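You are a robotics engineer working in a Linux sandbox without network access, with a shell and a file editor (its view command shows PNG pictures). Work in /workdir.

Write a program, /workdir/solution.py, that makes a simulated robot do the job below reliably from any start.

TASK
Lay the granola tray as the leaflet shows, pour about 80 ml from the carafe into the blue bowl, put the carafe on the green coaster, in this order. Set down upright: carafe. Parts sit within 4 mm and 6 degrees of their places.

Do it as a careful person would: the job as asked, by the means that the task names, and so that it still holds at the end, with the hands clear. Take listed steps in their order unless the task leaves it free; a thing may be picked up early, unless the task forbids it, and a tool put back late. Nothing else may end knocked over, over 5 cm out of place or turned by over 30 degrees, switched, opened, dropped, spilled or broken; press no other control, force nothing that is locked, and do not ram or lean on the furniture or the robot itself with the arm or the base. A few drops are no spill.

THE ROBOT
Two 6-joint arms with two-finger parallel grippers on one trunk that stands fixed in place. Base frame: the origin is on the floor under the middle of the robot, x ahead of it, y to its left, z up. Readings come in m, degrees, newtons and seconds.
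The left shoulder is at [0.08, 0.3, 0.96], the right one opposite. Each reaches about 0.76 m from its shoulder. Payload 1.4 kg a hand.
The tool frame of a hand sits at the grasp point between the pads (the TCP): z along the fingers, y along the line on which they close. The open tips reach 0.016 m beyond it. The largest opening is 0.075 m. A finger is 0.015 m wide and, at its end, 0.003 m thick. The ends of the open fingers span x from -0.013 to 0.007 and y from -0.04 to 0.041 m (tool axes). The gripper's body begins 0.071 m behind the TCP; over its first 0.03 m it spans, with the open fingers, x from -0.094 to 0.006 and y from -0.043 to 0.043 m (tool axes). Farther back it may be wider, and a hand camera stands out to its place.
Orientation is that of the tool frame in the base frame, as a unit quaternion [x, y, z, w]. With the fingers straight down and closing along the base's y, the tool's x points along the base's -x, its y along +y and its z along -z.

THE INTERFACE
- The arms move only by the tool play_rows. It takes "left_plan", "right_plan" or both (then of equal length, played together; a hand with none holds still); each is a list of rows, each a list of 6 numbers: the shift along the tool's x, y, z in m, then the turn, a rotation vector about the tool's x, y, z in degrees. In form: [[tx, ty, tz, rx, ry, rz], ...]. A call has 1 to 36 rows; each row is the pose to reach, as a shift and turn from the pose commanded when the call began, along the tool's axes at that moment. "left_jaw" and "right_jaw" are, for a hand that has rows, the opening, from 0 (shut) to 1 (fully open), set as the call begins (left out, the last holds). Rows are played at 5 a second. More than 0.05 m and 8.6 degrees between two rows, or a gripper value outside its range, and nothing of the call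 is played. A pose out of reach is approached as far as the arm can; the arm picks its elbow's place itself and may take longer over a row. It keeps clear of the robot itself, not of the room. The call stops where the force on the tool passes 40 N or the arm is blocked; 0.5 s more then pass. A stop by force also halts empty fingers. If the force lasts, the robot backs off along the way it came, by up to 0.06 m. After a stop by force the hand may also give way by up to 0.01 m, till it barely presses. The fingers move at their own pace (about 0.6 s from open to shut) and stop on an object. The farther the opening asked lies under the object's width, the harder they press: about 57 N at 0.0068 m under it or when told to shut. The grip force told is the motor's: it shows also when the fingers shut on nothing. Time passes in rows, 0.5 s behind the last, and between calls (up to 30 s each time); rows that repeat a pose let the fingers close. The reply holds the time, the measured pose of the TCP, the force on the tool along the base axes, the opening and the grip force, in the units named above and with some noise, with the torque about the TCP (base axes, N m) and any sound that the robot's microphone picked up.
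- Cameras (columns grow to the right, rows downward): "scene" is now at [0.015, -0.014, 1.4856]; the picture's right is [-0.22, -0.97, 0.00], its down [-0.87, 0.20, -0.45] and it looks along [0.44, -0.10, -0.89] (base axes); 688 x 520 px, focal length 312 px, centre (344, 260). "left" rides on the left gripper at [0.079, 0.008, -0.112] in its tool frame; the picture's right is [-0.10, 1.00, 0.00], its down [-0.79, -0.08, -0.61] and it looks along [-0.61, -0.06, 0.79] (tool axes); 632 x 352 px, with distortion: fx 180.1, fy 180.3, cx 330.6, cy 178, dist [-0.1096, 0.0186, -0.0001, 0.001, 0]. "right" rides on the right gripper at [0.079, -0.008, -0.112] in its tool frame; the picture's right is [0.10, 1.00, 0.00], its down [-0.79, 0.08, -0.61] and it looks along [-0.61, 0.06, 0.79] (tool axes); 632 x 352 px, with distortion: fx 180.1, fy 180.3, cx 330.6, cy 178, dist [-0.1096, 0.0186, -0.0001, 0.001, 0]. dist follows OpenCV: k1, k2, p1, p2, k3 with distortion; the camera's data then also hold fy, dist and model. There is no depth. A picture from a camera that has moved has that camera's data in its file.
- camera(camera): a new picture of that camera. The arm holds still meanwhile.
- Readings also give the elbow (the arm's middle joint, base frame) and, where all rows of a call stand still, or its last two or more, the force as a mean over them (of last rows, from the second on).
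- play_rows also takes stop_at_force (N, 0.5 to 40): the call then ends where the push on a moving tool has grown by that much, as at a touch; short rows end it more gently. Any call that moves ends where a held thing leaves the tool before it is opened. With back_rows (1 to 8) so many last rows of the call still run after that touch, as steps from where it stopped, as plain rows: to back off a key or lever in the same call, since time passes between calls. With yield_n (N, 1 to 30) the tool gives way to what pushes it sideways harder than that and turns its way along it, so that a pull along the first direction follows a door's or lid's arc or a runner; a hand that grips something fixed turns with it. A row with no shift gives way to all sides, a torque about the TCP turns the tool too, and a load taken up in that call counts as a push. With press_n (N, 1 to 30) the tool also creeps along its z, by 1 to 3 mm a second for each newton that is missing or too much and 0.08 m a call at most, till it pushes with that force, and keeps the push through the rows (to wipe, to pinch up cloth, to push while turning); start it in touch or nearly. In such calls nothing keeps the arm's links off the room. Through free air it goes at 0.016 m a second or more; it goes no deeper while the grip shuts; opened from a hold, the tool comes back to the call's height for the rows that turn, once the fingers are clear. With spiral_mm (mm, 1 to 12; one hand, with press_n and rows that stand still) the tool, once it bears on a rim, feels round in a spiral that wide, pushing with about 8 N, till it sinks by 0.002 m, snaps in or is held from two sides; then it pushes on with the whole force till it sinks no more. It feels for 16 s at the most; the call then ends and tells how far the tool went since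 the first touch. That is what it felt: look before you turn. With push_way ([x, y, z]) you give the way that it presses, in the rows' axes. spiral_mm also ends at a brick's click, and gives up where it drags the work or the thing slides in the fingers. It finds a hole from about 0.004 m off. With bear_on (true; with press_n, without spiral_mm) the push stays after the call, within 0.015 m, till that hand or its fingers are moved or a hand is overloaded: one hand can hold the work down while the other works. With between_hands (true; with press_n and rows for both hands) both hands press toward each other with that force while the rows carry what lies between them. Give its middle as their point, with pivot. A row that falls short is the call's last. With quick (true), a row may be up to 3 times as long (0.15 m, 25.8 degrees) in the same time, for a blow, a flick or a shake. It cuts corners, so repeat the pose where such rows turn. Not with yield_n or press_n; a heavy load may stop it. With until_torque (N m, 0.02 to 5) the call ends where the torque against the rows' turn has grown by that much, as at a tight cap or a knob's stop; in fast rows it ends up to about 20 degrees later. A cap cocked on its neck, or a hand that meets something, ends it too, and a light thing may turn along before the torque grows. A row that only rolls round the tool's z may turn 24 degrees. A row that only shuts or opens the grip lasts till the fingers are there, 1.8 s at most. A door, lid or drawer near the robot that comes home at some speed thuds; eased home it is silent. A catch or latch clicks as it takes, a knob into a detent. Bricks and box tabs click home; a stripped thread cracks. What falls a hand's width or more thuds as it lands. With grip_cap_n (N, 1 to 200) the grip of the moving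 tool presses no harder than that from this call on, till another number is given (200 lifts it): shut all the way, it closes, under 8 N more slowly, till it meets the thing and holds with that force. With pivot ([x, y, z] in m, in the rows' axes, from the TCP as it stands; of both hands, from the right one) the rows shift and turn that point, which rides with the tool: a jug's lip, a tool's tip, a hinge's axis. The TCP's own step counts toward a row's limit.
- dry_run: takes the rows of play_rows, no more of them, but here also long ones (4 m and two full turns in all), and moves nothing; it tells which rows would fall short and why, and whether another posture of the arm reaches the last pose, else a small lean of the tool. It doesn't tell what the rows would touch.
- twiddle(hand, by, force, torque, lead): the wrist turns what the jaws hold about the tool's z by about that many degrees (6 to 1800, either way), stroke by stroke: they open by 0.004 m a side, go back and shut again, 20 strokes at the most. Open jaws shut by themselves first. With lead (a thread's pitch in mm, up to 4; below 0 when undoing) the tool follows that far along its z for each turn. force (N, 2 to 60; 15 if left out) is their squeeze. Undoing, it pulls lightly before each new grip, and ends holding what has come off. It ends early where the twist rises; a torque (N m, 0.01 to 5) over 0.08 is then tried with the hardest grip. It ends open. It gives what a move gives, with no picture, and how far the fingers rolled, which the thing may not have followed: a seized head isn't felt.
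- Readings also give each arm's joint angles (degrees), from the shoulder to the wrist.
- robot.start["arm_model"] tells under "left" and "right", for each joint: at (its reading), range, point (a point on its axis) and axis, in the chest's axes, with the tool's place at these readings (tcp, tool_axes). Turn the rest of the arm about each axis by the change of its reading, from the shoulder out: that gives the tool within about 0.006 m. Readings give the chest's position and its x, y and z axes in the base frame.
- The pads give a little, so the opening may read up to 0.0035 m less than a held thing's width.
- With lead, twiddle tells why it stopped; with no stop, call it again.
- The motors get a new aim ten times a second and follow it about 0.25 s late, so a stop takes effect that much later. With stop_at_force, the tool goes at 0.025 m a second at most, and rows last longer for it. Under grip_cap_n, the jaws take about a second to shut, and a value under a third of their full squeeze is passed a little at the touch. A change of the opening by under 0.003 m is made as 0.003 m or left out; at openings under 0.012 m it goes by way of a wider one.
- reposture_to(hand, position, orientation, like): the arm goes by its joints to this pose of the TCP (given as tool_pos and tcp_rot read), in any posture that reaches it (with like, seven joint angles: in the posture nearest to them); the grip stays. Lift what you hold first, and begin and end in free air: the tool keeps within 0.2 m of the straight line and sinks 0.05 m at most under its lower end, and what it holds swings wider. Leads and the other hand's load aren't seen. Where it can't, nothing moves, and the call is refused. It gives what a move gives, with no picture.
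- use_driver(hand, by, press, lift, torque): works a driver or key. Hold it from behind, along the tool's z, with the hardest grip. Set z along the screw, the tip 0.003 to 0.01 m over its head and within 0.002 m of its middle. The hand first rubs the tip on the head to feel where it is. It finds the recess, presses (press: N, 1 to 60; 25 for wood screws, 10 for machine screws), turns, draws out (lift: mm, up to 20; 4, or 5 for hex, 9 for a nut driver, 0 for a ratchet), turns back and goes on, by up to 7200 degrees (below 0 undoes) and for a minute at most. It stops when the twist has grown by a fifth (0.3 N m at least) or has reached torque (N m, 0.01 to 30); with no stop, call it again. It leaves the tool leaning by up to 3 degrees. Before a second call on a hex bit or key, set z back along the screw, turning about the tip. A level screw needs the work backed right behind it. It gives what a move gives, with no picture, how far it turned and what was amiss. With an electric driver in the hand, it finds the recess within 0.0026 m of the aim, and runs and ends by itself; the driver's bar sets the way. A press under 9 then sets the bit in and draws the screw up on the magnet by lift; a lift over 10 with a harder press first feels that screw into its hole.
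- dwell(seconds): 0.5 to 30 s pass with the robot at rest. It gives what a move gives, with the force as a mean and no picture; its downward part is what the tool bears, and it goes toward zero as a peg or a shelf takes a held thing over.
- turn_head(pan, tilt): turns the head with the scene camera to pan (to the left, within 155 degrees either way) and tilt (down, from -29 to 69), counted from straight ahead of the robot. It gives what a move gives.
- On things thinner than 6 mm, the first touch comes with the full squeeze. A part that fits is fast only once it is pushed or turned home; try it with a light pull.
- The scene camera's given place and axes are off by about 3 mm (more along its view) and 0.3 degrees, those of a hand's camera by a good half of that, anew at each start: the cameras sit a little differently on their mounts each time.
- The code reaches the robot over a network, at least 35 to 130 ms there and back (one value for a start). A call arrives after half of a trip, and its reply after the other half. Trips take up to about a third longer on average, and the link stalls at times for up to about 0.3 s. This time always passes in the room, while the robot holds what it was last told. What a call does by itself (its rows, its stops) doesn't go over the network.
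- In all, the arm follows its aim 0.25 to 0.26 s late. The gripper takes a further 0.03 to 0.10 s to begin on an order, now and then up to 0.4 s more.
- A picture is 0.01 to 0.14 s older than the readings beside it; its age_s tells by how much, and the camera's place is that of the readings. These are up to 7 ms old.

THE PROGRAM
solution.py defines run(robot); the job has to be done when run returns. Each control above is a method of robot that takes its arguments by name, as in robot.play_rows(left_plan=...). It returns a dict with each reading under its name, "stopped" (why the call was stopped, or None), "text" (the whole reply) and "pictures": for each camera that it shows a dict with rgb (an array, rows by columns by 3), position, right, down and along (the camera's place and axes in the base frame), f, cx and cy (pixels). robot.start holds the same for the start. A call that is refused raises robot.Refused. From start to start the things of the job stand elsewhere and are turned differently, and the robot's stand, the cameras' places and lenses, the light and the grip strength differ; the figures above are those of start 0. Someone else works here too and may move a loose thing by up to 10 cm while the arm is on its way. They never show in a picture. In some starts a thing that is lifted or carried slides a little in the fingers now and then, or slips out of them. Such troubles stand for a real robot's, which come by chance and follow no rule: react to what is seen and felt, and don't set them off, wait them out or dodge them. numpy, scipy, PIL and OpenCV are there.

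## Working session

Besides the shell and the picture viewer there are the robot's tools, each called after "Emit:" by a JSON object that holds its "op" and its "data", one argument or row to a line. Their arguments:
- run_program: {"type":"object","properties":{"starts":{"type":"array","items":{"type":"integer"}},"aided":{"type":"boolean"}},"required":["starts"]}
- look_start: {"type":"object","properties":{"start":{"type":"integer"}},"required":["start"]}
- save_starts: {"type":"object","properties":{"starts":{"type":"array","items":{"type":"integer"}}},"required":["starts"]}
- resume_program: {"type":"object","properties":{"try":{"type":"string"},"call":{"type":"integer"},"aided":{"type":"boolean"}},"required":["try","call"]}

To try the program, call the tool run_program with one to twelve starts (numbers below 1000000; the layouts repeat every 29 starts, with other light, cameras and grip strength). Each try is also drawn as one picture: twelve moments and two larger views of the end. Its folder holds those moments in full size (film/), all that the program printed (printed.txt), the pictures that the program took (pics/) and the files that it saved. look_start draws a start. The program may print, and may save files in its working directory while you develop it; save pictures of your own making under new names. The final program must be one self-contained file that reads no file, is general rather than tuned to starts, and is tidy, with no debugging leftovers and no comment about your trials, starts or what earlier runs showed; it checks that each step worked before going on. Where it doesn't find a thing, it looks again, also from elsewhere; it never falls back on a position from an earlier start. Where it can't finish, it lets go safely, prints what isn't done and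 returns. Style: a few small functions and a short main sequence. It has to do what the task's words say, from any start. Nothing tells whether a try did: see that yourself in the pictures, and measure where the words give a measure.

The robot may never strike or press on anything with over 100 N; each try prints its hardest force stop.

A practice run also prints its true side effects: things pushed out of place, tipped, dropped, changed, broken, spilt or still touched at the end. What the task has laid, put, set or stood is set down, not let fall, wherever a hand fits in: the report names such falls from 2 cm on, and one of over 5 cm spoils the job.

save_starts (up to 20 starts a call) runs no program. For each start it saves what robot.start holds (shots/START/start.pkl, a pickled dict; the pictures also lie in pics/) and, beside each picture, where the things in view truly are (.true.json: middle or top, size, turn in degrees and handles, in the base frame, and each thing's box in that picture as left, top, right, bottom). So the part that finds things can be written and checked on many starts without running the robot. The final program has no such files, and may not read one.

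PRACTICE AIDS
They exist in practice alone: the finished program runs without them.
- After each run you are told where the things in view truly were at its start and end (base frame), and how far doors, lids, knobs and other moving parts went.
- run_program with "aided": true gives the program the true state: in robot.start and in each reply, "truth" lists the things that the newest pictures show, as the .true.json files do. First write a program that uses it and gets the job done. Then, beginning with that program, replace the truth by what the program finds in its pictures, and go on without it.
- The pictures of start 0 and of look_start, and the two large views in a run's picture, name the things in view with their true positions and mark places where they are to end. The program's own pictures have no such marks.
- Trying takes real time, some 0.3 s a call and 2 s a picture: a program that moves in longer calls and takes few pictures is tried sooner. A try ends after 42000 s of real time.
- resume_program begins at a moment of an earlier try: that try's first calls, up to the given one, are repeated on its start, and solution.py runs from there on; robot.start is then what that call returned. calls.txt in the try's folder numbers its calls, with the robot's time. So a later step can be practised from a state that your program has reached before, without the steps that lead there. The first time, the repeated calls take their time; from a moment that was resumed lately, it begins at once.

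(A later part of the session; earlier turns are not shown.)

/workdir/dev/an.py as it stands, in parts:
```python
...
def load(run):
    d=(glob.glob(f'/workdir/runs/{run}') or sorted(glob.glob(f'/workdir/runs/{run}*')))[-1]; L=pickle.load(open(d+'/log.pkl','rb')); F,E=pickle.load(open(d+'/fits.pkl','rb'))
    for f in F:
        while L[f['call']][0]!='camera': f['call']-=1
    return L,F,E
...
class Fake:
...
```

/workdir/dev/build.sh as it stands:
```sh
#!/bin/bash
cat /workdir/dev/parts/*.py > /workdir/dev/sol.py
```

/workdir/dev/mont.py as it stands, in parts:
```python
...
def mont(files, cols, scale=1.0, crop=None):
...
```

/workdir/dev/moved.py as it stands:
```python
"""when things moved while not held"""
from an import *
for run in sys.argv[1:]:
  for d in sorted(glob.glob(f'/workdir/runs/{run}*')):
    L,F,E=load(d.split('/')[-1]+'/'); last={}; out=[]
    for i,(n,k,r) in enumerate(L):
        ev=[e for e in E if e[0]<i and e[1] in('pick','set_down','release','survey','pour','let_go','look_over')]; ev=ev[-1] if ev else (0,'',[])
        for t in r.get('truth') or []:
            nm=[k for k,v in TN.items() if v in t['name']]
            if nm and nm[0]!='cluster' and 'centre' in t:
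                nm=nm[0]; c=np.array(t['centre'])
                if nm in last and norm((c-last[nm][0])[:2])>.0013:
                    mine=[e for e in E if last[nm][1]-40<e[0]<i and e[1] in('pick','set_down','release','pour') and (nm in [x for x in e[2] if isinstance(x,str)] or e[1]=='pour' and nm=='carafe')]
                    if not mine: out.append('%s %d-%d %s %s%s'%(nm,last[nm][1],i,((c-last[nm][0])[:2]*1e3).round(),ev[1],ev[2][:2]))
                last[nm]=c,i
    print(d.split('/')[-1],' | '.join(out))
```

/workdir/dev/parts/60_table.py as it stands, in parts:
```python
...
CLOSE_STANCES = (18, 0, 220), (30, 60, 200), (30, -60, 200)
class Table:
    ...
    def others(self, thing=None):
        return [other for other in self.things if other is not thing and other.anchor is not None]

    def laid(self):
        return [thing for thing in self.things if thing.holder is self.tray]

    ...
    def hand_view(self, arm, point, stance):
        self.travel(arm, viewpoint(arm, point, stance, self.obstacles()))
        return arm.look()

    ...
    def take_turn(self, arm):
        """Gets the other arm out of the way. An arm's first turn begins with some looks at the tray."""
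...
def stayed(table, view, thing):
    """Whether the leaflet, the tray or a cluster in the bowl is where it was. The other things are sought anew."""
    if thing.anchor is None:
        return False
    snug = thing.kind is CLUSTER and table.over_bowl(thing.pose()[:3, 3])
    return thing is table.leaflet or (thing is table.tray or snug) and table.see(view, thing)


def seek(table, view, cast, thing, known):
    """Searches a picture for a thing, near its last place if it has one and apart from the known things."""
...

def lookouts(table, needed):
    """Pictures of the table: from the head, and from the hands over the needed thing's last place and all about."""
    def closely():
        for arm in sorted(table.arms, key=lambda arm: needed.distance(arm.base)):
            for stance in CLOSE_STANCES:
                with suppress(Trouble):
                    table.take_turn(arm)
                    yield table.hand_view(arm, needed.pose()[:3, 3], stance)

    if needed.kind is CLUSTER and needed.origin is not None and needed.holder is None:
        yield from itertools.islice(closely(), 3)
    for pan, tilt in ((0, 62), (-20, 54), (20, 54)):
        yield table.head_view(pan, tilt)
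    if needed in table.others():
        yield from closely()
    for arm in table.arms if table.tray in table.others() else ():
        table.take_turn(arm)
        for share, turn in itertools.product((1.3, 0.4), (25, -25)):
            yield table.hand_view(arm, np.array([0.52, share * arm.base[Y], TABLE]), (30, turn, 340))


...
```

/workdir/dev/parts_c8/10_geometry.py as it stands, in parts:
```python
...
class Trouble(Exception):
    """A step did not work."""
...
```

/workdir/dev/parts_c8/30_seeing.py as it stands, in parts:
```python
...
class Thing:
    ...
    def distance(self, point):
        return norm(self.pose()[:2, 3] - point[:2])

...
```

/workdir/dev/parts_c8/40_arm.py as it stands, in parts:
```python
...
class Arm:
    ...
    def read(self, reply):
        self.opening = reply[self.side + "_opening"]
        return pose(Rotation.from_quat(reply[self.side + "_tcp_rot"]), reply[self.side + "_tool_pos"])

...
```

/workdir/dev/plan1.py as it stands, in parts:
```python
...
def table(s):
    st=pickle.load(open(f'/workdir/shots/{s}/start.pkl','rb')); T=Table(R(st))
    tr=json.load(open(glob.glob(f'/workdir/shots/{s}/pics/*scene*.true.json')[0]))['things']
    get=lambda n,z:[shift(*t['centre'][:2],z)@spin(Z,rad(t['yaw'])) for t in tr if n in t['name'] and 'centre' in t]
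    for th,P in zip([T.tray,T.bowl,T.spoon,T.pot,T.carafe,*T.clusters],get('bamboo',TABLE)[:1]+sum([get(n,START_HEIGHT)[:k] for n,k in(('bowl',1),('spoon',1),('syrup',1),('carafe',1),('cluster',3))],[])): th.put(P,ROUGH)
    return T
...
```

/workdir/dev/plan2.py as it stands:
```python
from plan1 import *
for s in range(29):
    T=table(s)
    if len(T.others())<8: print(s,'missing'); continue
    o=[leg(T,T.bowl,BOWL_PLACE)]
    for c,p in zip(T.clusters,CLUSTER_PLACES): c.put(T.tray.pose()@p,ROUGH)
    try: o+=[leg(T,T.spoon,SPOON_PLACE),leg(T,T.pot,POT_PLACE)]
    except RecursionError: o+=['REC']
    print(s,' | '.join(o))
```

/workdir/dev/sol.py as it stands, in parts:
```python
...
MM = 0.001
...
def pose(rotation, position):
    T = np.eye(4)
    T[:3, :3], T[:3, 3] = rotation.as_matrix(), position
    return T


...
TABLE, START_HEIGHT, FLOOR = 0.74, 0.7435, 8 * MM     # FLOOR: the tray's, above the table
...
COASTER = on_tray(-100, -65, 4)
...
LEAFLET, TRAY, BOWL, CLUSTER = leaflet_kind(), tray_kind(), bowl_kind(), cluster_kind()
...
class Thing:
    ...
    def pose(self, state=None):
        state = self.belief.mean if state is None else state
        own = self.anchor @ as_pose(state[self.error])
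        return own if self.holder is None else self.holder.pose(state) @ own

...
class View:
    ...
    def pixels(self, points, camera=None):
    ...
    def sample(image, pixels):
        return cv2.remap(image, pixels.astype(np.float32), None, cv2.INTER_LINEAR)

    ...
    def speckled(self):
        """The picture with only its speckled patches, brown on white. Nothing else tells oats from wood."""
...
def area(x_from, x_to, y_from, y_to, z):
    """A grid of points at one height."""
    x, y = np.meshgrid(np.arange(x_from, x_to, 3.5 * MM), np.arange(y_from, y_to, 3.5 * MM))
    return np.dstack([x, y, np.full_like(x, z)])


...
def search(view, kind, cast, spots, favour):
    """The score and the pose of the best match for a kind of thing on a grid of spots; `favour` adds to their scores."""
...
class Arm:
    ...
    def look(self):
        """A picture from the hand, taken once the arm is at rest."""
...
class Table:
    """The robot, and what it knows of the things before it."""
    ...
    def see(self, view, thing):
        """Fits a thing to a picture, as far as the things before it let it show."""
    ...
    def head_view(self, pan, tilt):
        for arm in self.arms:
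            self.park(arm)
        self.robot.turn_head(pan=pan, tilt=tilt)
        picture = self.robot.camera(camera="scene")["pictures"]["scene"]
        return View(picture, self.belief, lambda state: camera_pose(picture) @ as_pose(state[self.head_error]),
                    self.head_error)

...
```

```bash
cd /workdir/dev; ./build.sh; ls; ls ../runs | tail -8; cat an.py | head -80; cat sv.py; cat ../runs/028*start25/printed.txt | head -30
```

```text
__pycache__
a.png
an.py
b.png
ba.pkl
ba.py
base.py
bp.pkl
bp.py
bp2.py
bp3.py
bp4.py
build.sh
c.png
ca1.py
cal1.py
cal2.py
cal3.py
cl.py
cl2.py
cl3.py
cl4.py
cl5.py
ctl.py
d26.py
d28.py
d29.py
d30.py
d31.py
d32.py
e1.py
ed.py
ev1.py
ev2.py
ev3.py
exp.py
foot.py
fric.py
fric2.py
full.txt
gr.py
head.txt
inj.txt
k4.py
k5.py
k6.py
kfit.py
kfit2.py
kfit3.py
kfit4.py
kin.py
lagstat.py
last2.py
lay.py
lead.py
leaf.pkl
leaf.py
leaflet_top.png
lo.py
lo2.py
lo3.py
lv.py
lv2.py
mont.py
moved.py
parts
parts_c5
parts_c6
parts_c7
parts_c8
path.py
plan0.py
plan1.py
plan2.py
pnp.py
rec.py
reg.py
rel.py
rf.py
rl.py
score.py
see.py
sh.py
shapes.py
slides.py
sol.py
spy.py
sv.py
t1.py
t2.py
tab.py
tb.py
tl.py
util.py
v1.py
v2.py
027_start22
027_start23
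028_start16
028_start19
028_start21
028_start25
028_start26
028_start27
"""an.py RUN [name] [from to]: list the fits; an.py RUN show call[:name] ...: draw them"""
import sys,pickle,glob; sys.path.insert(0,'/workdir/dev')
from sol import *
import util as U
np.set_printoptions(precision=1,suppress=True,linewidth=200)
TN={'tray':'bamboo','bowl':'bowl','cluster':'cluster','spoon':'spoon','pot':'syrup','carafe':'carafe'}
KS={K.name:K for K in (TRAY,BOWL,CLUSTER,SPOON,POT,CARAFE,LEAFLET)}
def load(run):
    d=(glob.glob(f'/workdir/runs/{run}') or sorted(glob.glob(f'/workdir/runs/{run}*')))[-1]; L=pickle.load(open(d+'/log.pkl','rb')); F,E=pickle.load(open(d+'/fits.pkl','rb'))
    for f in F:
        while L[f['call']][0]!='camera': f['call']-=1
    return L,F,E
def mid(name,T): return (T@[0,0,{'tray':.01,'bowl':.024,'cluster':.0115,'spoon':.011,'pot':.022,'carafe':.056}[name],1])[:3]
def err(L,f):
    tr=L[f['call']][2].get('truth'); 
    if not tr: return None
    T0=[t for t in tr+L[0][2]['truth'] if 'bamboo' in t['name']][0]; T0=shift(*T0['centre'][:2],.74)@spin(Z,rad(T0['yaw']))
    P=T0@inv(f['tray'])@f['pose'] if f['name']!='tray' else f['pose']; c=mid(f['name'],P); ts=[t for t in tr if TN[f['name']] in t['name'] and 'centre' in t]
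    if not ts: return None
    t=min(ts,key=lambda t:norm(c-t['centre'])); return (c-t['centre'])*1e3,(deg(heading(P))-t['yaw']+180)%360-180,deg(slant(P)),t['tilt']
class Fake:
    def __init__(s,L,c): s.start=L[0][2]; s.r=L[c][2]
    def camera(s,camera): return s.r
    def turn_head(s,**k): pass
    def dwell(s,**k): pass
def restore(L,f):
    T=Table(Fake(L,f['call'])); n=f['snap']; who=T.arms+T.things; side=L[f['call']][1]['camera']
    for a,(q,o) in zip(T.arms,n['arms']): a.joints,a.opening=q,o
    for t,(a,h) in zip(T.things,n['things']): t.anchor,t.holder=a,None if h is None else who[h]
    if side!='scene': a=T.arms[side=='right']; a.note=lambda r:0; a.lash=np.zeros(6)
    T.belief.mean=n['mean'].copy(); v=T.head_view() if side=='scene' else T.arms[side=='right'].look()
    T.belief.mean,T.belief.cov=n['mean'].copy(),n['cov'].astype(float)
    return T,v,T.things[n['i']]
def refit(L,f):
    T,v,th=restore(L,f); View.debug=None; ok=T.see(v,th)
    return dict(f,ok=ok,pose=th.pose(),cam=v.pose(),tray=T.tray.pose(),debug=View.debug)
def picture(L,f,S=2,crop=True):
    p=list(L[f['call']][2]['pictures'].values())[0]; v=View(p,Belief(),lambda s:f['cam'],[]); im=U.big(p,S,0.75); K=KS[f['name']]
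    for T,col in ((f['before'],(0,0,255)),(f['pose'],(255,0,0))):
        uv=np.vstack([v.pixels(v.silhouette(carry(T,o.points),f['cam'])[0]) for o in K.outlines]); U.dots(im,uv,S,col,1)
    d=f['debug']
    if d: r=d['rows']; U.dots(im,r[d['good']>.3,5:7],S,(0,255,255),1); U.dots(im,r[(d['good']<=.3)&(r[:,7]>.3),5:7],S,(255,0,255),1)
    if crop and len(uv):
        c=(uv.min(0)+uv.max(0))/2; h=min(max(np.ptp(uv,axis=0).max()/2+20,40),200)*S
        im=cv2.resize(cv2.getRectSubPix(im,(int(2*h),int(2*h)),tuple((c+.5)*S)),(400,400),interpolation=cv2.INTER_AREA)
    cv2.putText(im,'%d %s %s'%(f['call'],f['name'],f['ok']),(5,20),0,.6,(255,255,255),2); return im
if __name__=='__main__':
    L,F,E=load(sys.argv[1]); a=sys.argv[2:]; again=lambda f:f
    if a and a[0]=='re': a=a[1:]; again=lambda f:refit(L,f)
    if a and a[0] in('show','full'):
        ims=[]; import os; os.system('rm -f /workdir/dev/a.png')
        for x in a[1:]:
            c,_,n=x.partition(':'); fs=[f for f in F if f['call']<=int(c) and (f['name']==n if n else f['name']!='tray')]
            ims+=[picture(L,again(fs[-1]),4,True) if a[0]=='show' else picture(L,again(fs[-1]),2,False)]
        cv2.imwrite('/workdir/dev/a.png',U.mont(ims,min(4,len(ims)) if a[0]=='show' else min(2,len(ims)),1 if a[0]=='show' or len(ims)==1 else .7)); sys.exit()
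    names=a[0].split(',') if a else TN; lo,hi=(int(a[1]),int(a[2])) if len(a)>2 else (0,9999); out=[]
    for f in F:
        if f['name'] in names and lo<=f['call']<=hi:
            f=again(f); d=f['debug']; e=err(L,f)
            out.append((f['call'],'%d %s%s %s %s'%(f['call'],f['name'][:4],'*'*f['held'],'%d/%d'%(d['good'].sum(),len(d['good'])) if d else '-','' if f['ok'] else 'FAIL')+(' %s'%e[0]+(' y%.1f'%e[1] if f['name'] in('tray','spoon') else '')+(' t%.0f/%.0f'%e[2:] if max(e[2:])>1 else '') if e and (f['name']!='tray' or f['call']<8) else '')))
    out+=[(c+.5,'== %s %s'%(n,[x for x in r if isinstance(x,str)] if not isinstance(r,str) else r)) for c,n,r in E if lo<=c<=hi and n not in('lay','settle') and (n[:7]!='TROUBLE' or n[8:] not in('lay',))]
    print(' | '.join(t for _,t in sorted(out,key=lambda x:x[0])).replace('| ==','\n=='))

def settles(E,lo=0,hi=9999):
    for c,n,r in E:
        if n=='settle' and lo<=c<=hi: print(c,r['side'][0],r['n'],np.r_[r['g0'][:3]*1e3,deg(r['g0'][3:])],'->',np.r_[r['g1'][:3]*1e3,deg(r['g1'][3:])])
"""first survey replayed on the logged head pictures of earlier runs"""
from an import *
for d in sorted(glob.glob('/workdir/runs/02[47]*')):
    L,F,E=load(d.split('/')[-1]+'/'); heads=[i for i,x in enumerate(L[:14]) if x[0]=='camera' and x[1]['camera']=='scene']; R=Fake(L,0); it=iter(heads)
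    R.camera=lambda camera:L[next(it)][2]; T=Table(R); T.park=lambda a:0
    try: survey(T,T.bowl)
    except Exception as e: print(d,repr(e))
    print(d[-7:],[round(min(norm((mid(t.kind.name,t.pose())-x['centre'])[:2]) for x in L[0][2]['truth'] if TN[t.kind.name] in x['name'])*1e3) for t in T.others() if t.kind is not LEAFLET],end=' ')
injected; looking again
not found: cluster; looking again
not found: cluster; looking again
not found: cluster; looking again
not found: cluster; looking again
not found: cluster; looking again
not found: cluster; looking again
not found: cluster; looking again
not found: cluster; looking again
not found: cluster; looking again
Not done: lay the tray, pour the milk, put the carafe on the coaster (it did not work with the cluster)
```

```bash
cd /workdir/dev; cat lo2.py; python - <<'EOF'
from an import *
L,F,E=load('028_start25/')
cams=[i for i,x in enumerate(L) if x[0]=='camera']
tr=[c for c,n,r in E if n.startswith('TROUBLE')]
print(tr[:5]); c0=tr[0]
print([(i,L[i][1]['camera']) for i in cams if i>c0][:16])
ims=[]
for i in [i for i in cams if i>c0][:4]:
    p=list(L[i][2]['pictures'].values())[0]; ims.append(cv2.resize(p['rgb'][...,::-1],(632,400)))
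cv2.imwrite('a.png',U.mont(ims,2,1))
EOF
```

```text
"""cluster errors after look_over: along the line of sight, across; by place"""
from lo import *
R=[];N=[]
for run in sys.argv[1:]:
  for d in sorted(glob.glob(f'/workdir/runs/{run}*')):
    L,F,E=load(d.split('/')[-1]+'/'); pour=min([c for c,n,r in E if n=='pour']+[9999])
    for c,n,r in [e for e in E if e[1]=='look_over' and e[0]<pour]:
        what=[e for e in E if e[1]=='set_down' and e[0]<=c][-1][2][1]
        if what!='cluster': continue
        ks=sorted({f['call'] for f in F if f['call']>c})[:2]; k=ks[-1]; fs=[f for f in F if f['call']==k]; T0=tray_true(L,k); eye=(inv(fs[0]['tray'])@[.08,.3 if r[0]=='left' else -.3,1,1])[:2]; u=-eye/norm(eye); w=np.array([-u[1],u[0]])
        i=[f for f in F if f['call']<=c and f['name']=='cluster' and f['held']][-1]['snap']['i']; fb=[f for f in fs if f['name']=='bowl']
        if not fb: continue
        bt=[(inv(T0)@[*t['centre'],1])[:3] for t in L[k][2]['truth'] if 'bowl' in t['name']][0]; eb=(mid('bowl',inv(fb[-1]['tray'])@fb[-1]['pose'])-bt)*1e3
        for j,f in {f['snap']['i']:f for f in fs if f['name']=='cluster'}.items():
            b=mid('cluster',inv(f['tray'])@f['pose']); t,tt=min([((inv(T0)@[*t['centre'],1])[:3],t) for t in L[k][2]['truth'] if 'cluster' in t['name']],key=lambda t:norm(t[0]-b)); e=(b-t)*1e3
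            if tt['tilt']<10 and norm(e)<10: R.append((e[:2]@u,e[:2]@w,e[2],eb[:2]@u,eb[:2]@w,j==i)); N.append((d[-11:],k,j,e.round(1),eb.round(1)))
R=np.array(R); np.set_printoptions(precision=2)
for m in (1,0): A=R[R[:,-1]==m]; print('just laid' if m else 'earlier',len(A),A[:,:5].mean(0),A[:,:5].std(0),np.percentile(norm(A[:,:2],axis=1),[50,90,100]))
print(np.corrcoef(R[:,[0,1,3,4]].T))
for i in np.argsort(-norm(R[:,:2],axis=1))[:8]: print(N[i])
[91, 175, 213, 250, 287]
[(96, 'right'), (99, 'right'), (104, 'right'), (110, 'right'), (115, 'right'), (117, 'right'), (120, 'right'), (122, 'right'), (126, 'right'), (130, 'right'), (136, 'right'), (138, 'right'), (141, 'scene'), (143, 'scene'), (145, 'scene'), (147, 'left')]
```

View /workdir/dev/a.png

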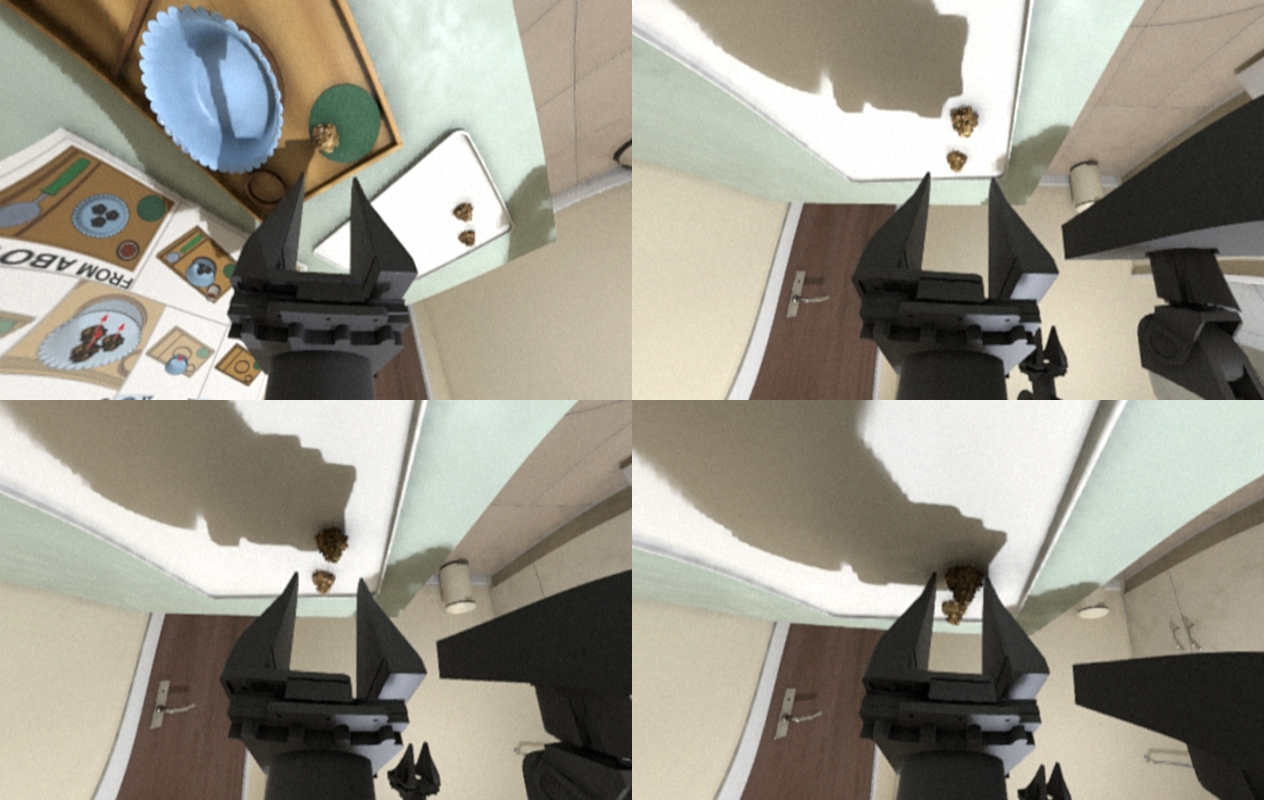

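```bash
cd /workdir/dev; cat > sk.py <<'EOF'
from an import *
import sol
L,F,E=load('028_start25/')
cams=[i for i,x in enumerate(L) if x[0]=='camera' and 90<i<215]
def view_at(c):
    fs=[f for f in F if f['call']==c]
    if not fs: return None,None
    f=fs[0]; T=Table(Fake(L,c)); n=f['snap']; who=T.arms+T.things; side=L[c][1]['camera']; T.park=lambda a:0
    for a,(q,o) in zip(T.arms,n['arms']): a.joints,a.opening=q,o
    for t,(a,h) in zip(T.things,n['things']): t.anchor,t.holder=a,None if h is None else who[h]
    if side!='scene': a=T.arms[side=='right']; a.note=lambda r:0; a.lash=np.zeros(6)
    T.belief.mean=n['mean'].copy(); v=T.head_view(0,0) if side=='scene' else T.arms[side=='right'].look()
    T.belief.mean,T.belief.cov=n['mean'].copy(),n['cov'].astype(float); return T,v
if __name__=='__main__':
  for c in cams:
    T,v=view_at(c)
    if T is None: continue
    T.see(v,T.tray); co=(T.tray.pose()@COASTER)[:3,3]
    spots=area(co[0]-.045,co[0]+.045,co[1]-.045,co[1]+.045,TABLE+FLOOR+2*MM); z=np.zeros(spots.shape[:2])
    top = v.pixels(area(0.25, 0.75, -0.7, 0.55, TABLE)); cast = np.median(v.sample(v.tone, top)[v.sample(v.free, top) > 0.99], 0)
    a=search(v,CLUSTER,cast,spots,z); b=search(v.speckled(),CLUSTER,cast,spots,z)
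    print(c,L[c][1]['camera'],'d %.2f'%norm(v.pose()[:3,3]-co),'plain %.2f'%a[0],(a[1][:2,3]-co[:2])*1e3,'speck %.2f'%b[0],(b[1][:2,3]-co[:2])*1e3)
EOF
python sk.py
```

```text
96 right d 0.21 plain 0.39 [-3.  42.5] speck 1.00 [ 18.  -13.5]
99 right d 0.17 plain 0.00 [-45. -45.] speck 0.00 [-45. -45.]
104 right d 0.15 plain 0.00 [-45. -45.] speck 0.00 [-45. -45.]
110 right d 0.13 plain 0.00 [-45. -45.] speck 0.00 [-45. -45.]
115 right d 0.13 plain 0.00 [-45. -45.] speck 0.00 [-45. -45.]
117 right d 0.14 plain 0.00 [-45. -45.] speck 0.00 [-45. -45.]
120 right d 0.14 plain 0.39 [42.5 18. ] speck 0.69 [ 25. -10.]
122 right d 0.14 plain 0.36 [ 25.  -13.5] speck 0.74 [21.5 -6.5]
126 right d 0.13 plain 0.32 [  7.5 -24. ] speck 0.68 [32.  -6.5]
130 right d 0.13 plain 0.37 [ 21.5 -17. ] speck 0.64 [39.   7.5]
136 right d 0.28 plain 0.59 [-24.  39.] speck 0.96 [ 18. -17.]
138 right d 0.23 plain 0.38 [35.5 32. ] speck 1.00 [ 21.5 -13.5]
141 scene d 0.83 plain 0.42 [-38.   42.5] speck 0.76 [ 18.  -13.5]
179 scene d 0.83 plain 0.47 [-38.   42.5] speck 0.72 [ 14.5 -13.5]
```

```bash
cd /workdir/dev; cat > e2.py <<'EOF'
from ed import sub
s=open('parts/60_table.py').read()
a=s.index('def lookouts'); 
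new='''def close_views(table, thing):
    point = thing.pose()[:3, 3]
    for arm, stance in itertools.product(sorted(table.arms, key=lambda arm: thing.distance(arm.base)), CLOSE_STANCES):
        with suppress(Trouble):
            table.take_turn(arm)
            yield table.hand_view(arm, point, stance)


def lookouts(table, missing):
    """Pictures from the head, then from the hands: over what is still missing, over the tray and all about."""
    if missing[0].kind is CLUSTER and missing[0].origin is not None and missing[0].holder is None:
        yield from itertools.islice(close_views(table, missing[0]), 3)
    for pan, tilt in ((0, 62), (-20, 54), (20, 54)):
        yield table.head_view(pan, tilt)
    for thing in (missing[0], table.tray):
        if thing in table.others():
            yield from close_views(table, thing)
    for arm in table.arms if table.tray in table.others() else ():
        table.take_turn(arm)
        for share, turn in itertools.product((1.3, 0.4), (25, -25)):
            yield table.hand_view(arm, np.array([0.52, share * arm.base[Y], TABLE]), (30, turn, 340))


def survey(table, needed):
    """Finds the things that are not laid yet, and looks from elsewhere until it has those of the needed kind."""
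    known, missing = table.laid(), [needed]
    for view in lookouts(table, missing):
        top = view.pixels(area(0.25, 0.75, -0.7, 0.55, TABLE))
        cast = np.median(view.sample(view.tone, top)[view.sample(view.free, top) > 0.99], 0)
        for thing in table.things:
            if thing not in known and (stayed(table, view, thing) or seek(table, view, cast, thing, known)):
                known.append(thing)
            if thing.anchor is None and thing.kind in (TRAY, LEAFLET, BOWL):
                break
        missing[:] = [thing for thing in table.things
                      if thing not in known and (thing.kind in (TRAY, needed.kind) or thing.anchor is None)]
        if not missing:
            return
    raise Trouble("not found: " + ", ".join(thing.kind.name for thing in missing))


'''
open('parts/60_table.py','w').write(s[:a]+new)
EOF
python e2.py; ./build.sh; cp full.txt ../solution.py; python -c "import sol"; python plan2.py 2>&1 | tail -5
```

```text
24 Lbo c2.0 l25 g48/39.9 s55/46 | Rsp c3.0 l10 g39/5.3 s42/40 | Rpo c4.5 l25 g56/11.6 s37/31+ Lpo c2.3 l25 g12/9.6 s43/55
25 Lbo c2.0 l25 g49/47.6 s50/35 | Rsp c3.1 l10 g39/5.3 s36/25 | Rpo c2.2 l25 g30/10.5 s49/36
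26 Lbo c2.0 l25 g49/27.8 s48/48 | Rsp c3.1 l10 g39/5.3 s24/39 | Rpo c3.5 l35 g14/7.1 s25/19
27 Lbo c2.0 l25 g49/31.6 s47/45 | Rsp c3.4 l0 g40/5.6 s20/33 | Rpo c4.6 l25 g30/10.9 s31/30+ Lpo c2.3 l25 g12/10.3 s31/39
28 Lbo c2.1 l25 g38/42.7 s52/31 | Rsp c3.0 l20 g38/4.9 s49/50 | Rpo c2.9 l35 g42/7.1 s60/26
```

Emit:
{"op": "run_program", "data": {
  "starts": [16,19,21,28,29,30,31,32],
  "aided": true
}}

```text
start 16: the program ran to its end; ended at 893 s after 519 calls; force stops 0; side effects: none; picture: runs/029_start16/film.png
truly, at the start (base frame, m): blue bowl middle [0.551, 0.294, 0.768], turned -92.0 degrees; breakfast spoon middle [0.448, -0.397, 0.754], turned -76.0 degrees; syrup pot middle [0.543, -0.301, 0.766], turned -166.0 degrees; large granola cluster middle [0.421, 0.413, 0.755], turned -92.0 degrees; large granola cluster middle [0.398, 0.344, 0.755], turned -42.0 degrees; large granola cluster middle [0.416, 0.274, 0.755], turned 8.0 degrees; bamboo granola tray middle [0.474, 0.044, 0.75], turned 13.0 degrees; carafe middle [0.593, -0.438, 0.8], turned -166.0 degrees; green coaster top [0.391, -0.041, 0.752], turned -167.0 degrees; breakfast parts tray middle [0.493, 0.341, 0.745], turned -92.0 degrees; breakfast fittings tray middle [0.521, -0.379, 0.745], turned -166.0 degrees
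truly, at the end (base frame, m): blue bowl middle [0.466, 0.055, 0.772], turned -166.0 degrees; breakfast spoon middle [0.581, 0.067, 0.758], turned 104.0 degrees; syrup pot middle [0.355, 0.086, 0.77], turned -125.0 degrees; large granola cluster middle [0.459, 0.072, 0.763], turned 109.0 degrees; large granola cluster middle [0.449, 0.04, 0.763], turned -65.0 degrees; large granola cluster middle [0.483, 0.048, 0.763], turned 28.0 degrees; bamboo granola tray middle [0.475, 0.044, 0.75], turned 13.0 degrees; carafe middle [0.392, -0.039, 0.808], turned -43.0 degrees; green coaster top [0.392, -0.042, 0.752], turned -167.0 degrees
the left arm was stopped: stopped in row 6 (left hand): the held thing left the tool; the commanded pose is now the measured one; looking again
serve 0.8671558710976538 right
levels 0.074 0.0425 78.98045920859795
levels 0.074 0.032 83.16733088216388
75 ml poured

start 19: the program ran to its end; ended at 713 s after 429 calls; force stops 0; side effects: none; picture: runs/029_start19/film.png
truly, at the start (base frame, m): blue bowl middle [0.557, 0.31, 0.768], turned -90.0 degrees; breakfast spoon middle [0.577, -0.35, 0.756], turned 132.0 degrees; syrup pot middle [0.538, -0.479, 0.769], turned 42.0 degrees; large granola cluster middle [0.422, 0.424, 0.755], turned -90.0 degrees; large granola cluster middle [0.402, 0.355, 0.755], turned -40.0 degrees; large granola cluster middle [0.423, 0.285, 0.755], turned 10.0 degrees; bamboo granola tray middle [0.476, -0.029, 0.75], turned 17.0 degrees; carafe middle [0.43, -0.381, 0.801], turned 42.0 degrees; green coaster top [0.399, -0.12, 0.752], turned -163.0 degrees; breakfast parts tray middle [0.497, 0.355, 0.745], turned -90.0 degrees; breakfast fittings tray middle [0.521, -0.4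, 0.747], turned 42.0 degrees
truly, at the end (base frame, m): blue bowl middle [0.467, -0.02, 0.772], turned -130.0 degrees; breakfast spoon middle [0.581, 0.003, 0.758], turned 109.0 degrees; syrup pot middle [0.353, 0.005, 0.77], turned 120.0 degrees; large granola cluster middle [0.461, -0.002, 0.763], turned 134.0 degrees; large granola cluster middle [0.484, -0.024, 0.763], turned -123.0 degrees; large granola cluster middle [0.455, -0.033, 0.763], turned -30.0 degrees; bamboo granola tray middle [0.476, -0.029, 0.75], turned 17.0 degrees; carafe middle [0.399, -0.116, 0.808], turned -178.0 degrees; green coaster top [0.399, -0.12, 0.752], turned -163.0 degrees
serve 0.5976648679941549 right
levels 0.08 0.0495 76.89350268685882
levels 0.08 0.0375 81.39570102589154
76 ml poured

start 21: the program ran to its end; ended at 1045 s after 659 calls; force stops 0; side effects: none; picture: runs/029_start21/film.png
truly, at the start (base frame, m): blue bowl middle [0.546, 0.278, 0.768], turned -89.0 degrees; breakfast spoon middle [0.452, -0.421, 0.754], turned -105.0 degrees; syrup pot middle [0.582, -0.384, 0.766], turned 165.0 degrees; large granola cluster middle [0.408, 0.389, 0.755], turned -89.0 degrees; large granola cluster middle [0.39, 0.319, 0.755], turned -39.0 degrees; large granola cluster middle [0.412, 0.25, 0.755], turned 11.0 degrees; bamboo granola tray middle [0.486, -0.005, 0.75], turned -88.0 degrees; carafe middle [0.558, -0.528, 0.8], turned 165.0 degrees; green coaster top [0.418, 0.093, 0.752], turned 92.0 degrees; breakfast parts tray middle [0.485, 0.321, 0.745], turned -89.0 degrees; breakfast fittings tray middle [0.525, -0.441, 0.745], turned 165.0 degrees; granola bar middle [0.66, -0.77, 0.748], turned -87.0 degrees
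truly, at the end (base frame, m): blue bowl middle [0.495, 0.0, 0.772], turned -139.0 degrees; breakfast spoon middle [0.491, -0.112, 0.758], turned 2.0 degrees; syrup pot middle [0.55, 0.105, 0.77], turned -141.0 degrees; large granola cluster middle [0.487, -0.015, 0.763], turned 99.0 degrees; large granola cluster middle [0.514, 0.004, 0.763], turned -108.0 degrees; large granola cluster middle [0.487, 0.019, 0.763], turned 2.0 degrees; bamboo granola tray middle [0.485, -0.005, 0.75], turned -88.0 degrees; carafe middle [0.416, 0.095, 0.808], turned -59.0 degrees; green coaster top [0.416, 0.092, 0.752], turned 92.0 degrees
serve 0.7332953577186682 right
the right arm was stopped: stopped in row 7 (right hand): the held thing left the tool; the commanded pose is now the measured one; looking again
serve 0.7431261398988898 right
serve 0.9838820792578852 right
levels 0.0725 0.0425 79.50219833903273
levels 0.0725 0.0315 84.3206489599671
73 ml poured

start 28: the program ran to its end; ended at 772 s after 469 calls; force stops 0; side effects: none; picture: runs/029_start28/film.png
truly, at the start (base frame, m): blue bowl middle [0.603, 0.208, 0.768], turned -85.0 degrees; breakfast spoon middle [0.447, -0.478, 0.754], turned -86.0 degrees; syrup pot middle [0.557, -0.4, 0.766], turned -176.0 degrees; large granola cluster middle [0.459, 0.312, 0.755], turned -85.0 degrees; large granola cluster middle [0.445, 0.24, 0.755], turned -35.0 degrees; large granola cluster middle [0.471, 0.173, 0.755], turned 15.0 degrees; bamboo granola tray middle [0.518, -0.097, 0.75], turned -70.0 degrees; carafe middle [0.583, -0.543, 0.8], turned -176.0 degrees; green coaster top [0.423, -0.025, 0.752], turned 110.0 degrees; breakfast parts tray middle [0.539, 0.248, 0.745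], turned -85.0 degrees; breakfast fittings tray middle [0.522, -0.473, 0.745], turned -176.0 degrees
truly, at the end (base frame, m): blue bowl middle [0.527, -0.087, 0.772], turned -104.0 degrees; breakfast spoon middle [0.554, -0.198, 0.758], turned 21.0 degrees; syrup pot middle [0.546, 0.029, 0.77], turned -87.0 degrees; large granola cluster middle [0.512, -0.075, 0.763], turned 63.0 degrees; large granola cluster middle [0.525, -0.107, 0.763], turned -5.0 degrees; large granola cluster middle [0.545, -0.077, 0.763], turned -15.0 degrees; bamboo granola tray middle [0.518, -0.097, 0.75], turned -70.0 degrees; carafe middle [0.424, -0.023, 0.808], turned -50.0 degrees; green coaster top [0.423, -0.025, 0.752], turned 110.0 degrees
serve 0.39521604284874784 right
levels 0.077 0.0535 77.93698094772839
levels 0.077 0.0375 84.87396189545676
levels 0.077 0.033 86.2457254518808
78 ml poured

start 29: the program ran to its end; ended at 739 s after 466 calls; force stops 0; side effects: none; picture: runs/029_start29/film.png
truly, at the start (base frame, m): blue bowl middle [0.607, 0.191, 0.768], turned -94.0 degrees; breakfast spoon middle [0.5, -0.549, 0.754], turned -19.0 degrees; syrup pot middle [0.472, -0.417, 0.766], turned -109.0 degrees; large granola cluster middle [0.48, 0.314, 0.755], turned -94.0 degrees; large granola cluster middle [0.456, 0.246, 0.755], turned -44.0 degrees; large granola cluster middle [0.471, 0.175, 0.755], turned 6.0 degrees; bamboo granola tray middle [0.506, -0.115, 0.75], turned -104.0 degrees; carafe middle [0.614, -0.451, 0.8], turned -109.0 degrees; green coaster top [0.467, -0.002, 0.752], turned 76.0 degrees; breakfast parts tray middle [0.55, 0.24, 0.745], turned -94.0 degrees; breakfast fittings tray middle [0.525, -0.478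, 0.745], turned -109.0 degrees
truly, at the end (base frame, m): blue bowl middle [0.517, -0.11, 0.772], turned -113.0 degrees; breakfast spoon middle [0.48, -0.219, 0.758], turned -14.0 degrees; syrup pot middle [0.598, -0.026, 0.77], turned -13.0 degrees; large granola cluster middle [0.536, -0.116, 0.763], turned -179.0 degrees; large granola cluster middle [0.506, -0.125, 0.763], turned -29.0 degrees; large granola cluster middle [0.513, -0.093, 0.763], turned 41.0 degrees; bamboo granola tray middle [0.506, -0.115, 0.75], turned -104.0 degrees; carafe middle [0.47, 0.002, 0.808], turned -3.0 degrees; green coaster top [0.467, -0.002, 0.752], turned 76.0 degrees
the left hand cannot get there to look; looking again
serve 0.4685113223467361 right
levels 0.069 0.0375 80.71958964338056
levels 0.069 0.027 85.27259404005862
75 ml poured

start 30: the program ran to its end; ended at 740 s after 431 calls; force stops 0; side effects: none; picture: runs/029_start30/film.png
truly, at the start (base frame, m): blue bowl middle [0.458, 0.287, 0.768], turned -79.0 degrees; breakfast spoon middle [0.332, -0.368, 0.754], turned -171.0 degrees; syrup pot middle [0.419, -0.47, 0.766], turned 99.0 degrees; large granola cluster middle [0.304, 0.375, 0.755], turned -79.0 degrees; large granola cluster middle [0.298, 0.302, 0.755], turned -29.0 degrees; large granola cluster middle [0.331, 0.238, 0.755], turned 21.0 degrees; bamboo granola tray middle [0.346, -0.048, 0.75], turned -91.0 degrees; carafe middle [0.278, -0.508, 0.8], turned 99.0 degrees; green coaster top [0.282, 0.053, 0.752], turned 89.0 degrees; breakfast parts tray middle [0.391, 0.32, 0.745], turned -79.0 degrees; breakfast fittings tray middle [0.344, -0.442, 0.745], turned 99.0 degrees; breakfast leaflet middle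 [0.684, -0.045, 0.873], turned -92.0 degrees
truly, at the end (base frame, m): blue bowl middle [0.358, -0.043, 0.772], turned -113.0 degrees; breakfast spoon middle [0.347, -0.157, 0.758], turned -1.0 degrees; syrup pot middle [0.416, 0.061, 0.77], turned -121.0 degrees; large granola cluster middle [0.347, -0.059, 0.763], turned 75.0 degrees; large granola cluster middle [0.379, -0.041, 0.763], turned 50.0 degrees; large granola cluster middle [0.35, -0.025, 0.763], turned 42.0 degrees; bamboo granola tray middle [0.347, -0.047, 0.75], turned -91.0 degrees; carafe middle [0.285, 0.057, 0.808], turned -65.0 degrees; green coaster top [0.282, 0.053, 0.752], turned 89.0 degrees; breakfast fittings tray middle [0.344, -0.442, 0.745], turned 99.0 degrees; breakfast parts tray middle [0.391, 0.32, 0.745], turned -79.0 degrees
serve 1.5586895107619403 right
levels 0.0745 0.043500000000000004 78.80654616511968
levels 0.0745 0.034 83.13483146067416
72 ml poured

start 31: the program ran to its end; ended at 614 s after 373 calls; force stops 0; side effects: none; picture: runs/029_start31/film.png
truly, at the start (base frame, m): blue bowl middle [0.553, 0.187, 0.768], turned -84.0 degrees; breakfast spoon middle [0.429, -0.445, 0.754], turned -105.0 degrees; syrup pot middle [0.558, -0.407, 0.766], turned 165.0 degrees; large granola cluster middle [0.407, 0.287, 0.755], turned -84.0 degrees; large granola cluster middle [0.395, 0.216, 0.755], turned -34.0 degrees; large granola cluster middle [0.422, 0.149, 0.755], turned 16.0 degrees; bamboo granola tray middle [0.482, -0.097, 0.75], turned -92.0 degrees; carafe middle [0.535, -0.551, 0.8], turned 165.0 degrees; green coaster top [0.421, 0.005, 0.752], turned 88.0 degrees; breakfast parts tray middle [0.489, 0.226, 0.745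], turned -84.0 degrees; breakfast fittings tray middle [0.501, -0.464, 0.745], turned 165.0 degrees; breakfast leaflet middle [0.793, -0.165, 0.873], turned -86.0 degrees
truly, at the end (base frame, m): blue bowl middle [0.494, -0.091, 0.772], turned -94.0 degrees; breakfast spoon middle [0.479, -0.205, 0.758], turned -2.0 degrees; syrup pot middle [0.554, 0.008, 0.77], turned -108.0 degrees; large granola cluster middle [0.485, -0.108, 0.763], turned 10.0 degrees; bamboo granola tray middle [0.481, -0.097, 0.75], turned -92.0 degrees; carafe middle [0.42, 0.008, 0.808], turned -72.0 degrees; green coaster top [0.42, 0.005, 0.752], turned 88.0 degrees
serve 0.40964568198454887 right
levels 0.0765 0.049 78.11089399120664
levels 0.0765 0.0385 83.65657059110895
levels 0.0765 0.033 85.55007327796777
77 ml poured

start 32: the program ran to its end; ended at 1173 s after 704 calls; force stops 0; side effects: none; picture: runs/029_start32/film.png
truly, at the start (base frame, m): blue bowl middle [0.545, 0.39, 0.768], turned -88.0 degrees; breakfast spoon middle [0.573, -0.227, 0.754], turned 177.0 degrees; syrup pot middle [0.638, -0.345, 0.766], turned 87.0 degrees; large granola cluster middle [0.407, 0.499, 0.755], turned -88.0 degrees; large granola cluster middle [0.389, 0.429, 0.755], turned -38.0 degrees; large granola cluster middle [0.412, 0.36, 0.755], turned 12.0 degrees; bamboo granola tray middle [0.517, 0.118, 0.75], turned -97.0 degrees; carafe middle [0.492, -0.353, 0.8], turned 87.0 degrees; green coaster top [0.465, 0.225, 0.752], turned 83.0 degrees; breakfast parts tray middle [0.484, 0.433, 0.745], turned -88.0 degrees; breakfast fittings tray middle [0.57, -0.302, 0.745], turned 87.0 degrees; breakfast leaflet middle [0.779, 0.095, 0.873],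 turned -92.0 degrees
truly, at the end (base frame, m): blue bowl middle [0.532, 0.122, 0.772], turned -123.0 degrees; breakfast spoon middle [0.505, 0.01, 0.758], turned -7.0 degrees; syrup pot middle [0.598, 0.216, 0.77], turned -143.0 degrees; bamboo granola tray middle [0.518, 0.118, 0.75], turned -97.0 degrees; carafe middle [0.466, 0.223, 0.808], turned 174.0 degrees; green coaster top [0.465, 0.226, 0.752], turned 83.0 degrees
the left arm was stopped: stopped in row 9 (left hand): the held thing left the tool; the commanded pose is now the measured one; looking again
the right hand cannot get there to look; looking again
the left arm was stopped: stopped in row 10 (left hand): the held thing left the tool; the commanded pose is now the measured one; looking again
serve 6.036918765132393 right
levels 0.0815 0.051500000000000004 76.37176355642404
levels 0.0815 0.038 81.04787493893504
the right hand cannot get there to look; looking again
77 ml poured
```

```bash
cd /workdir/dev; python score.py 029; python moved.py 029 2>&1 | tail -30
```

```text
029_start16 520 bo(-0,1) ca(0,3) cl(-3,-1)! cl(-3,-0) cl(-2,-0) sp(0,-1)y1 sy(1,-0) | picks Lbo Lcl Rcl Lcl Lcl Lcl Rcl Rsp Lsp Lsp Rpo Rca 
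      70 set_down the left arm was stopped: stopped in row 6 (left hand): the held thing left the tool; the commanded pose is no
      pour at 481 believed 78.4 true [78] at45 45.0/44 before cl(-4,0)! cl(-3,-0) cl(-2,-0)
029_start19 430 bo(0,-1) ca(1,4)! cl(-0,-1) cl(2,0) cl(-2,0) sp(2,-0)y2 sy(0,0) | picks Lbo Lcl Lcl Lcl Rsp Lsp Lsp Lsp Rpo Rca 
      pour at 391 believed 76.6 true [76] at45 44.6/44 before cl(-0,-1) cl(2,0) cl(-2,0)
029_start21 660 bo(1,-2) ca(-2,-0) cl(-2,-2) cl(-1,1) cl(-1,-1) sp(-1,2)y0 sy(0,1) | picks Lbo Lcl Lcl Rcl Lcl Lcl Lcl Rcl Rcl Lcl Rsp Rpo Lpo Rca Rca Rca 
      548 pick the right arm was stopped: stopped in row 7 (right hand): the held thing left the tool; the commanded pose is 
      pour at 621 believed 79.2 true [79] at45 45.3/45 before cl(-2,-2) cl(-1,1) cl(-1,-1)
029_start28 470 bo(-0,-0) ca(-2,2) cl(-4,1)! cl(0,-0) cl(1,1) sp(-1,-1)y1 sy(-1,1) | picks Lbo Rcl Lcl Rcl Rcl Lcl Rcl Rsp Rpo Rca 
      pour at 419 believed 77.3 true [76] at45 44.8/43 before cl(-4,1)! cl(0,-0) cl(1,1)
029_start29 467 bo(-2,-3) ca(-5,2)! cl(-0,-2) cl(-0,-1) cl(-1,0) sp(-1,-0)y0 sy(-1,-0) | picks Lbo Rcl Lcl Rcl Rcl Rcl Lcl Rcl Rsp Rpo Rca 
      135 set_down the left hand cannot get there to look
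      pour at 428 believed 80.6 true [80] at45 45.0/45 before cl(-0,-2) cl(-0,-1) cl(-1,0)
029_start30 432 bo(2,-1) ca(-3,1) cl(-1,0) cl(1,0) cl(1,-2) sp(2,2)y0 sy(-1,-1) | picks Lbo Rcl Lcl Lcl Rsp Lsp Rsp Rsp Rpo Rca 
      pour at 397 believed 78.5 true [78] at45 44.8/44 before cl(-2,0) cl(-0,0) cl(-0,-2)
029_start31 374 bo(-0,1) ca(-3,0) cl(-2,1) cl(-1,-0) cl(-0,2) sp(0,2)y0 sy(1,1) | picks Lbo Rcl Lcl Lcl Rcl Rsp Rpo Rca 
      pour at 327 believed 77.7 true [77] at45 44.7/44 before cl(-2,1) cl(-1,-0) cl(-0,2)
029_start32 705 bo(0,1) ca(2,1) cl(1,-1) cl(1,-2) cl(-1,0) sp(1,0)y0 sy(1,-1) | picks Lbo Lcl Lcl Lcl Lcl Lcl Lcl Lcl Lcl Rsp Lsp Rsp Rpo Lpo Lpo Rca Lca 
      187 set_down the left arm was stopped: stopped in row 9 (left hand): the held thing left the tool; the commanded pose is no
      529 set_down the right hand cannot get there to look
      559 set_down the left arm was stopped: stopped in row 10 (left hand): the held thing left the tool; the commanded pose is n
      662 set_down the right hand cannot get there to look
      pour at 627 believed 75.8 true [75] at45 44.4/44 before cl(1,-1) cl(1,-2) cl(-1,0)
029_start16 bowl 92-93 [0. 3.] pick['right', 'cluster'] | bowl 101-102 [ 1. -1.] pick['right', 'cluster'] | bowl 342-343 [ 1. -1.] pick['left', 'spoon'] | bowl 405-406 [-2.  0.] release['left', 'spoon']
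029_start19 carafe 191-192 [1. 1.] pick['right', 'spoon']
029_start21 bowl 77-78 [1. 3.] release['left', 'cluster'] | bowl 148-149 [ 0. -2.] pick['right', 'cluster'] | bowl 149-150 [-1.  2.] pick['right', 'cluster'] | bowl 227-228 [ 2. -1.] pick['left', 'cluster'] | bowl 247-248 [-3.  0.] release['left', 'cluster'] | bowl 265-266 [2. 0.] pick['left', 'cluster'] | bowl 279-280 [-2. -1.] release['left', 'cluster'] | bowl 295-296 [ 1. -1.] pick['right', 'cluster'] | bowl 522-523 [-1. -1.] release['left', 'pot']
029_start28 bowl 181-182 [-1. -2.] release['right', 'cluster'] | bowl 204-205 [1. 1.] pick['right', 'cluster']
029_start29 bowl 187-188 [-2.  0.] pick['right', 'cluster']
029_start30 
029_start31 
029_start32 bowl 210-211 [ 1. -1.] pick['left', 'cluster'] | pot 366-367 [ 1. -1.] pick['right', 'spoon'] | carafe 366-367 [2. 0.] pick['right', 'spoon']
```

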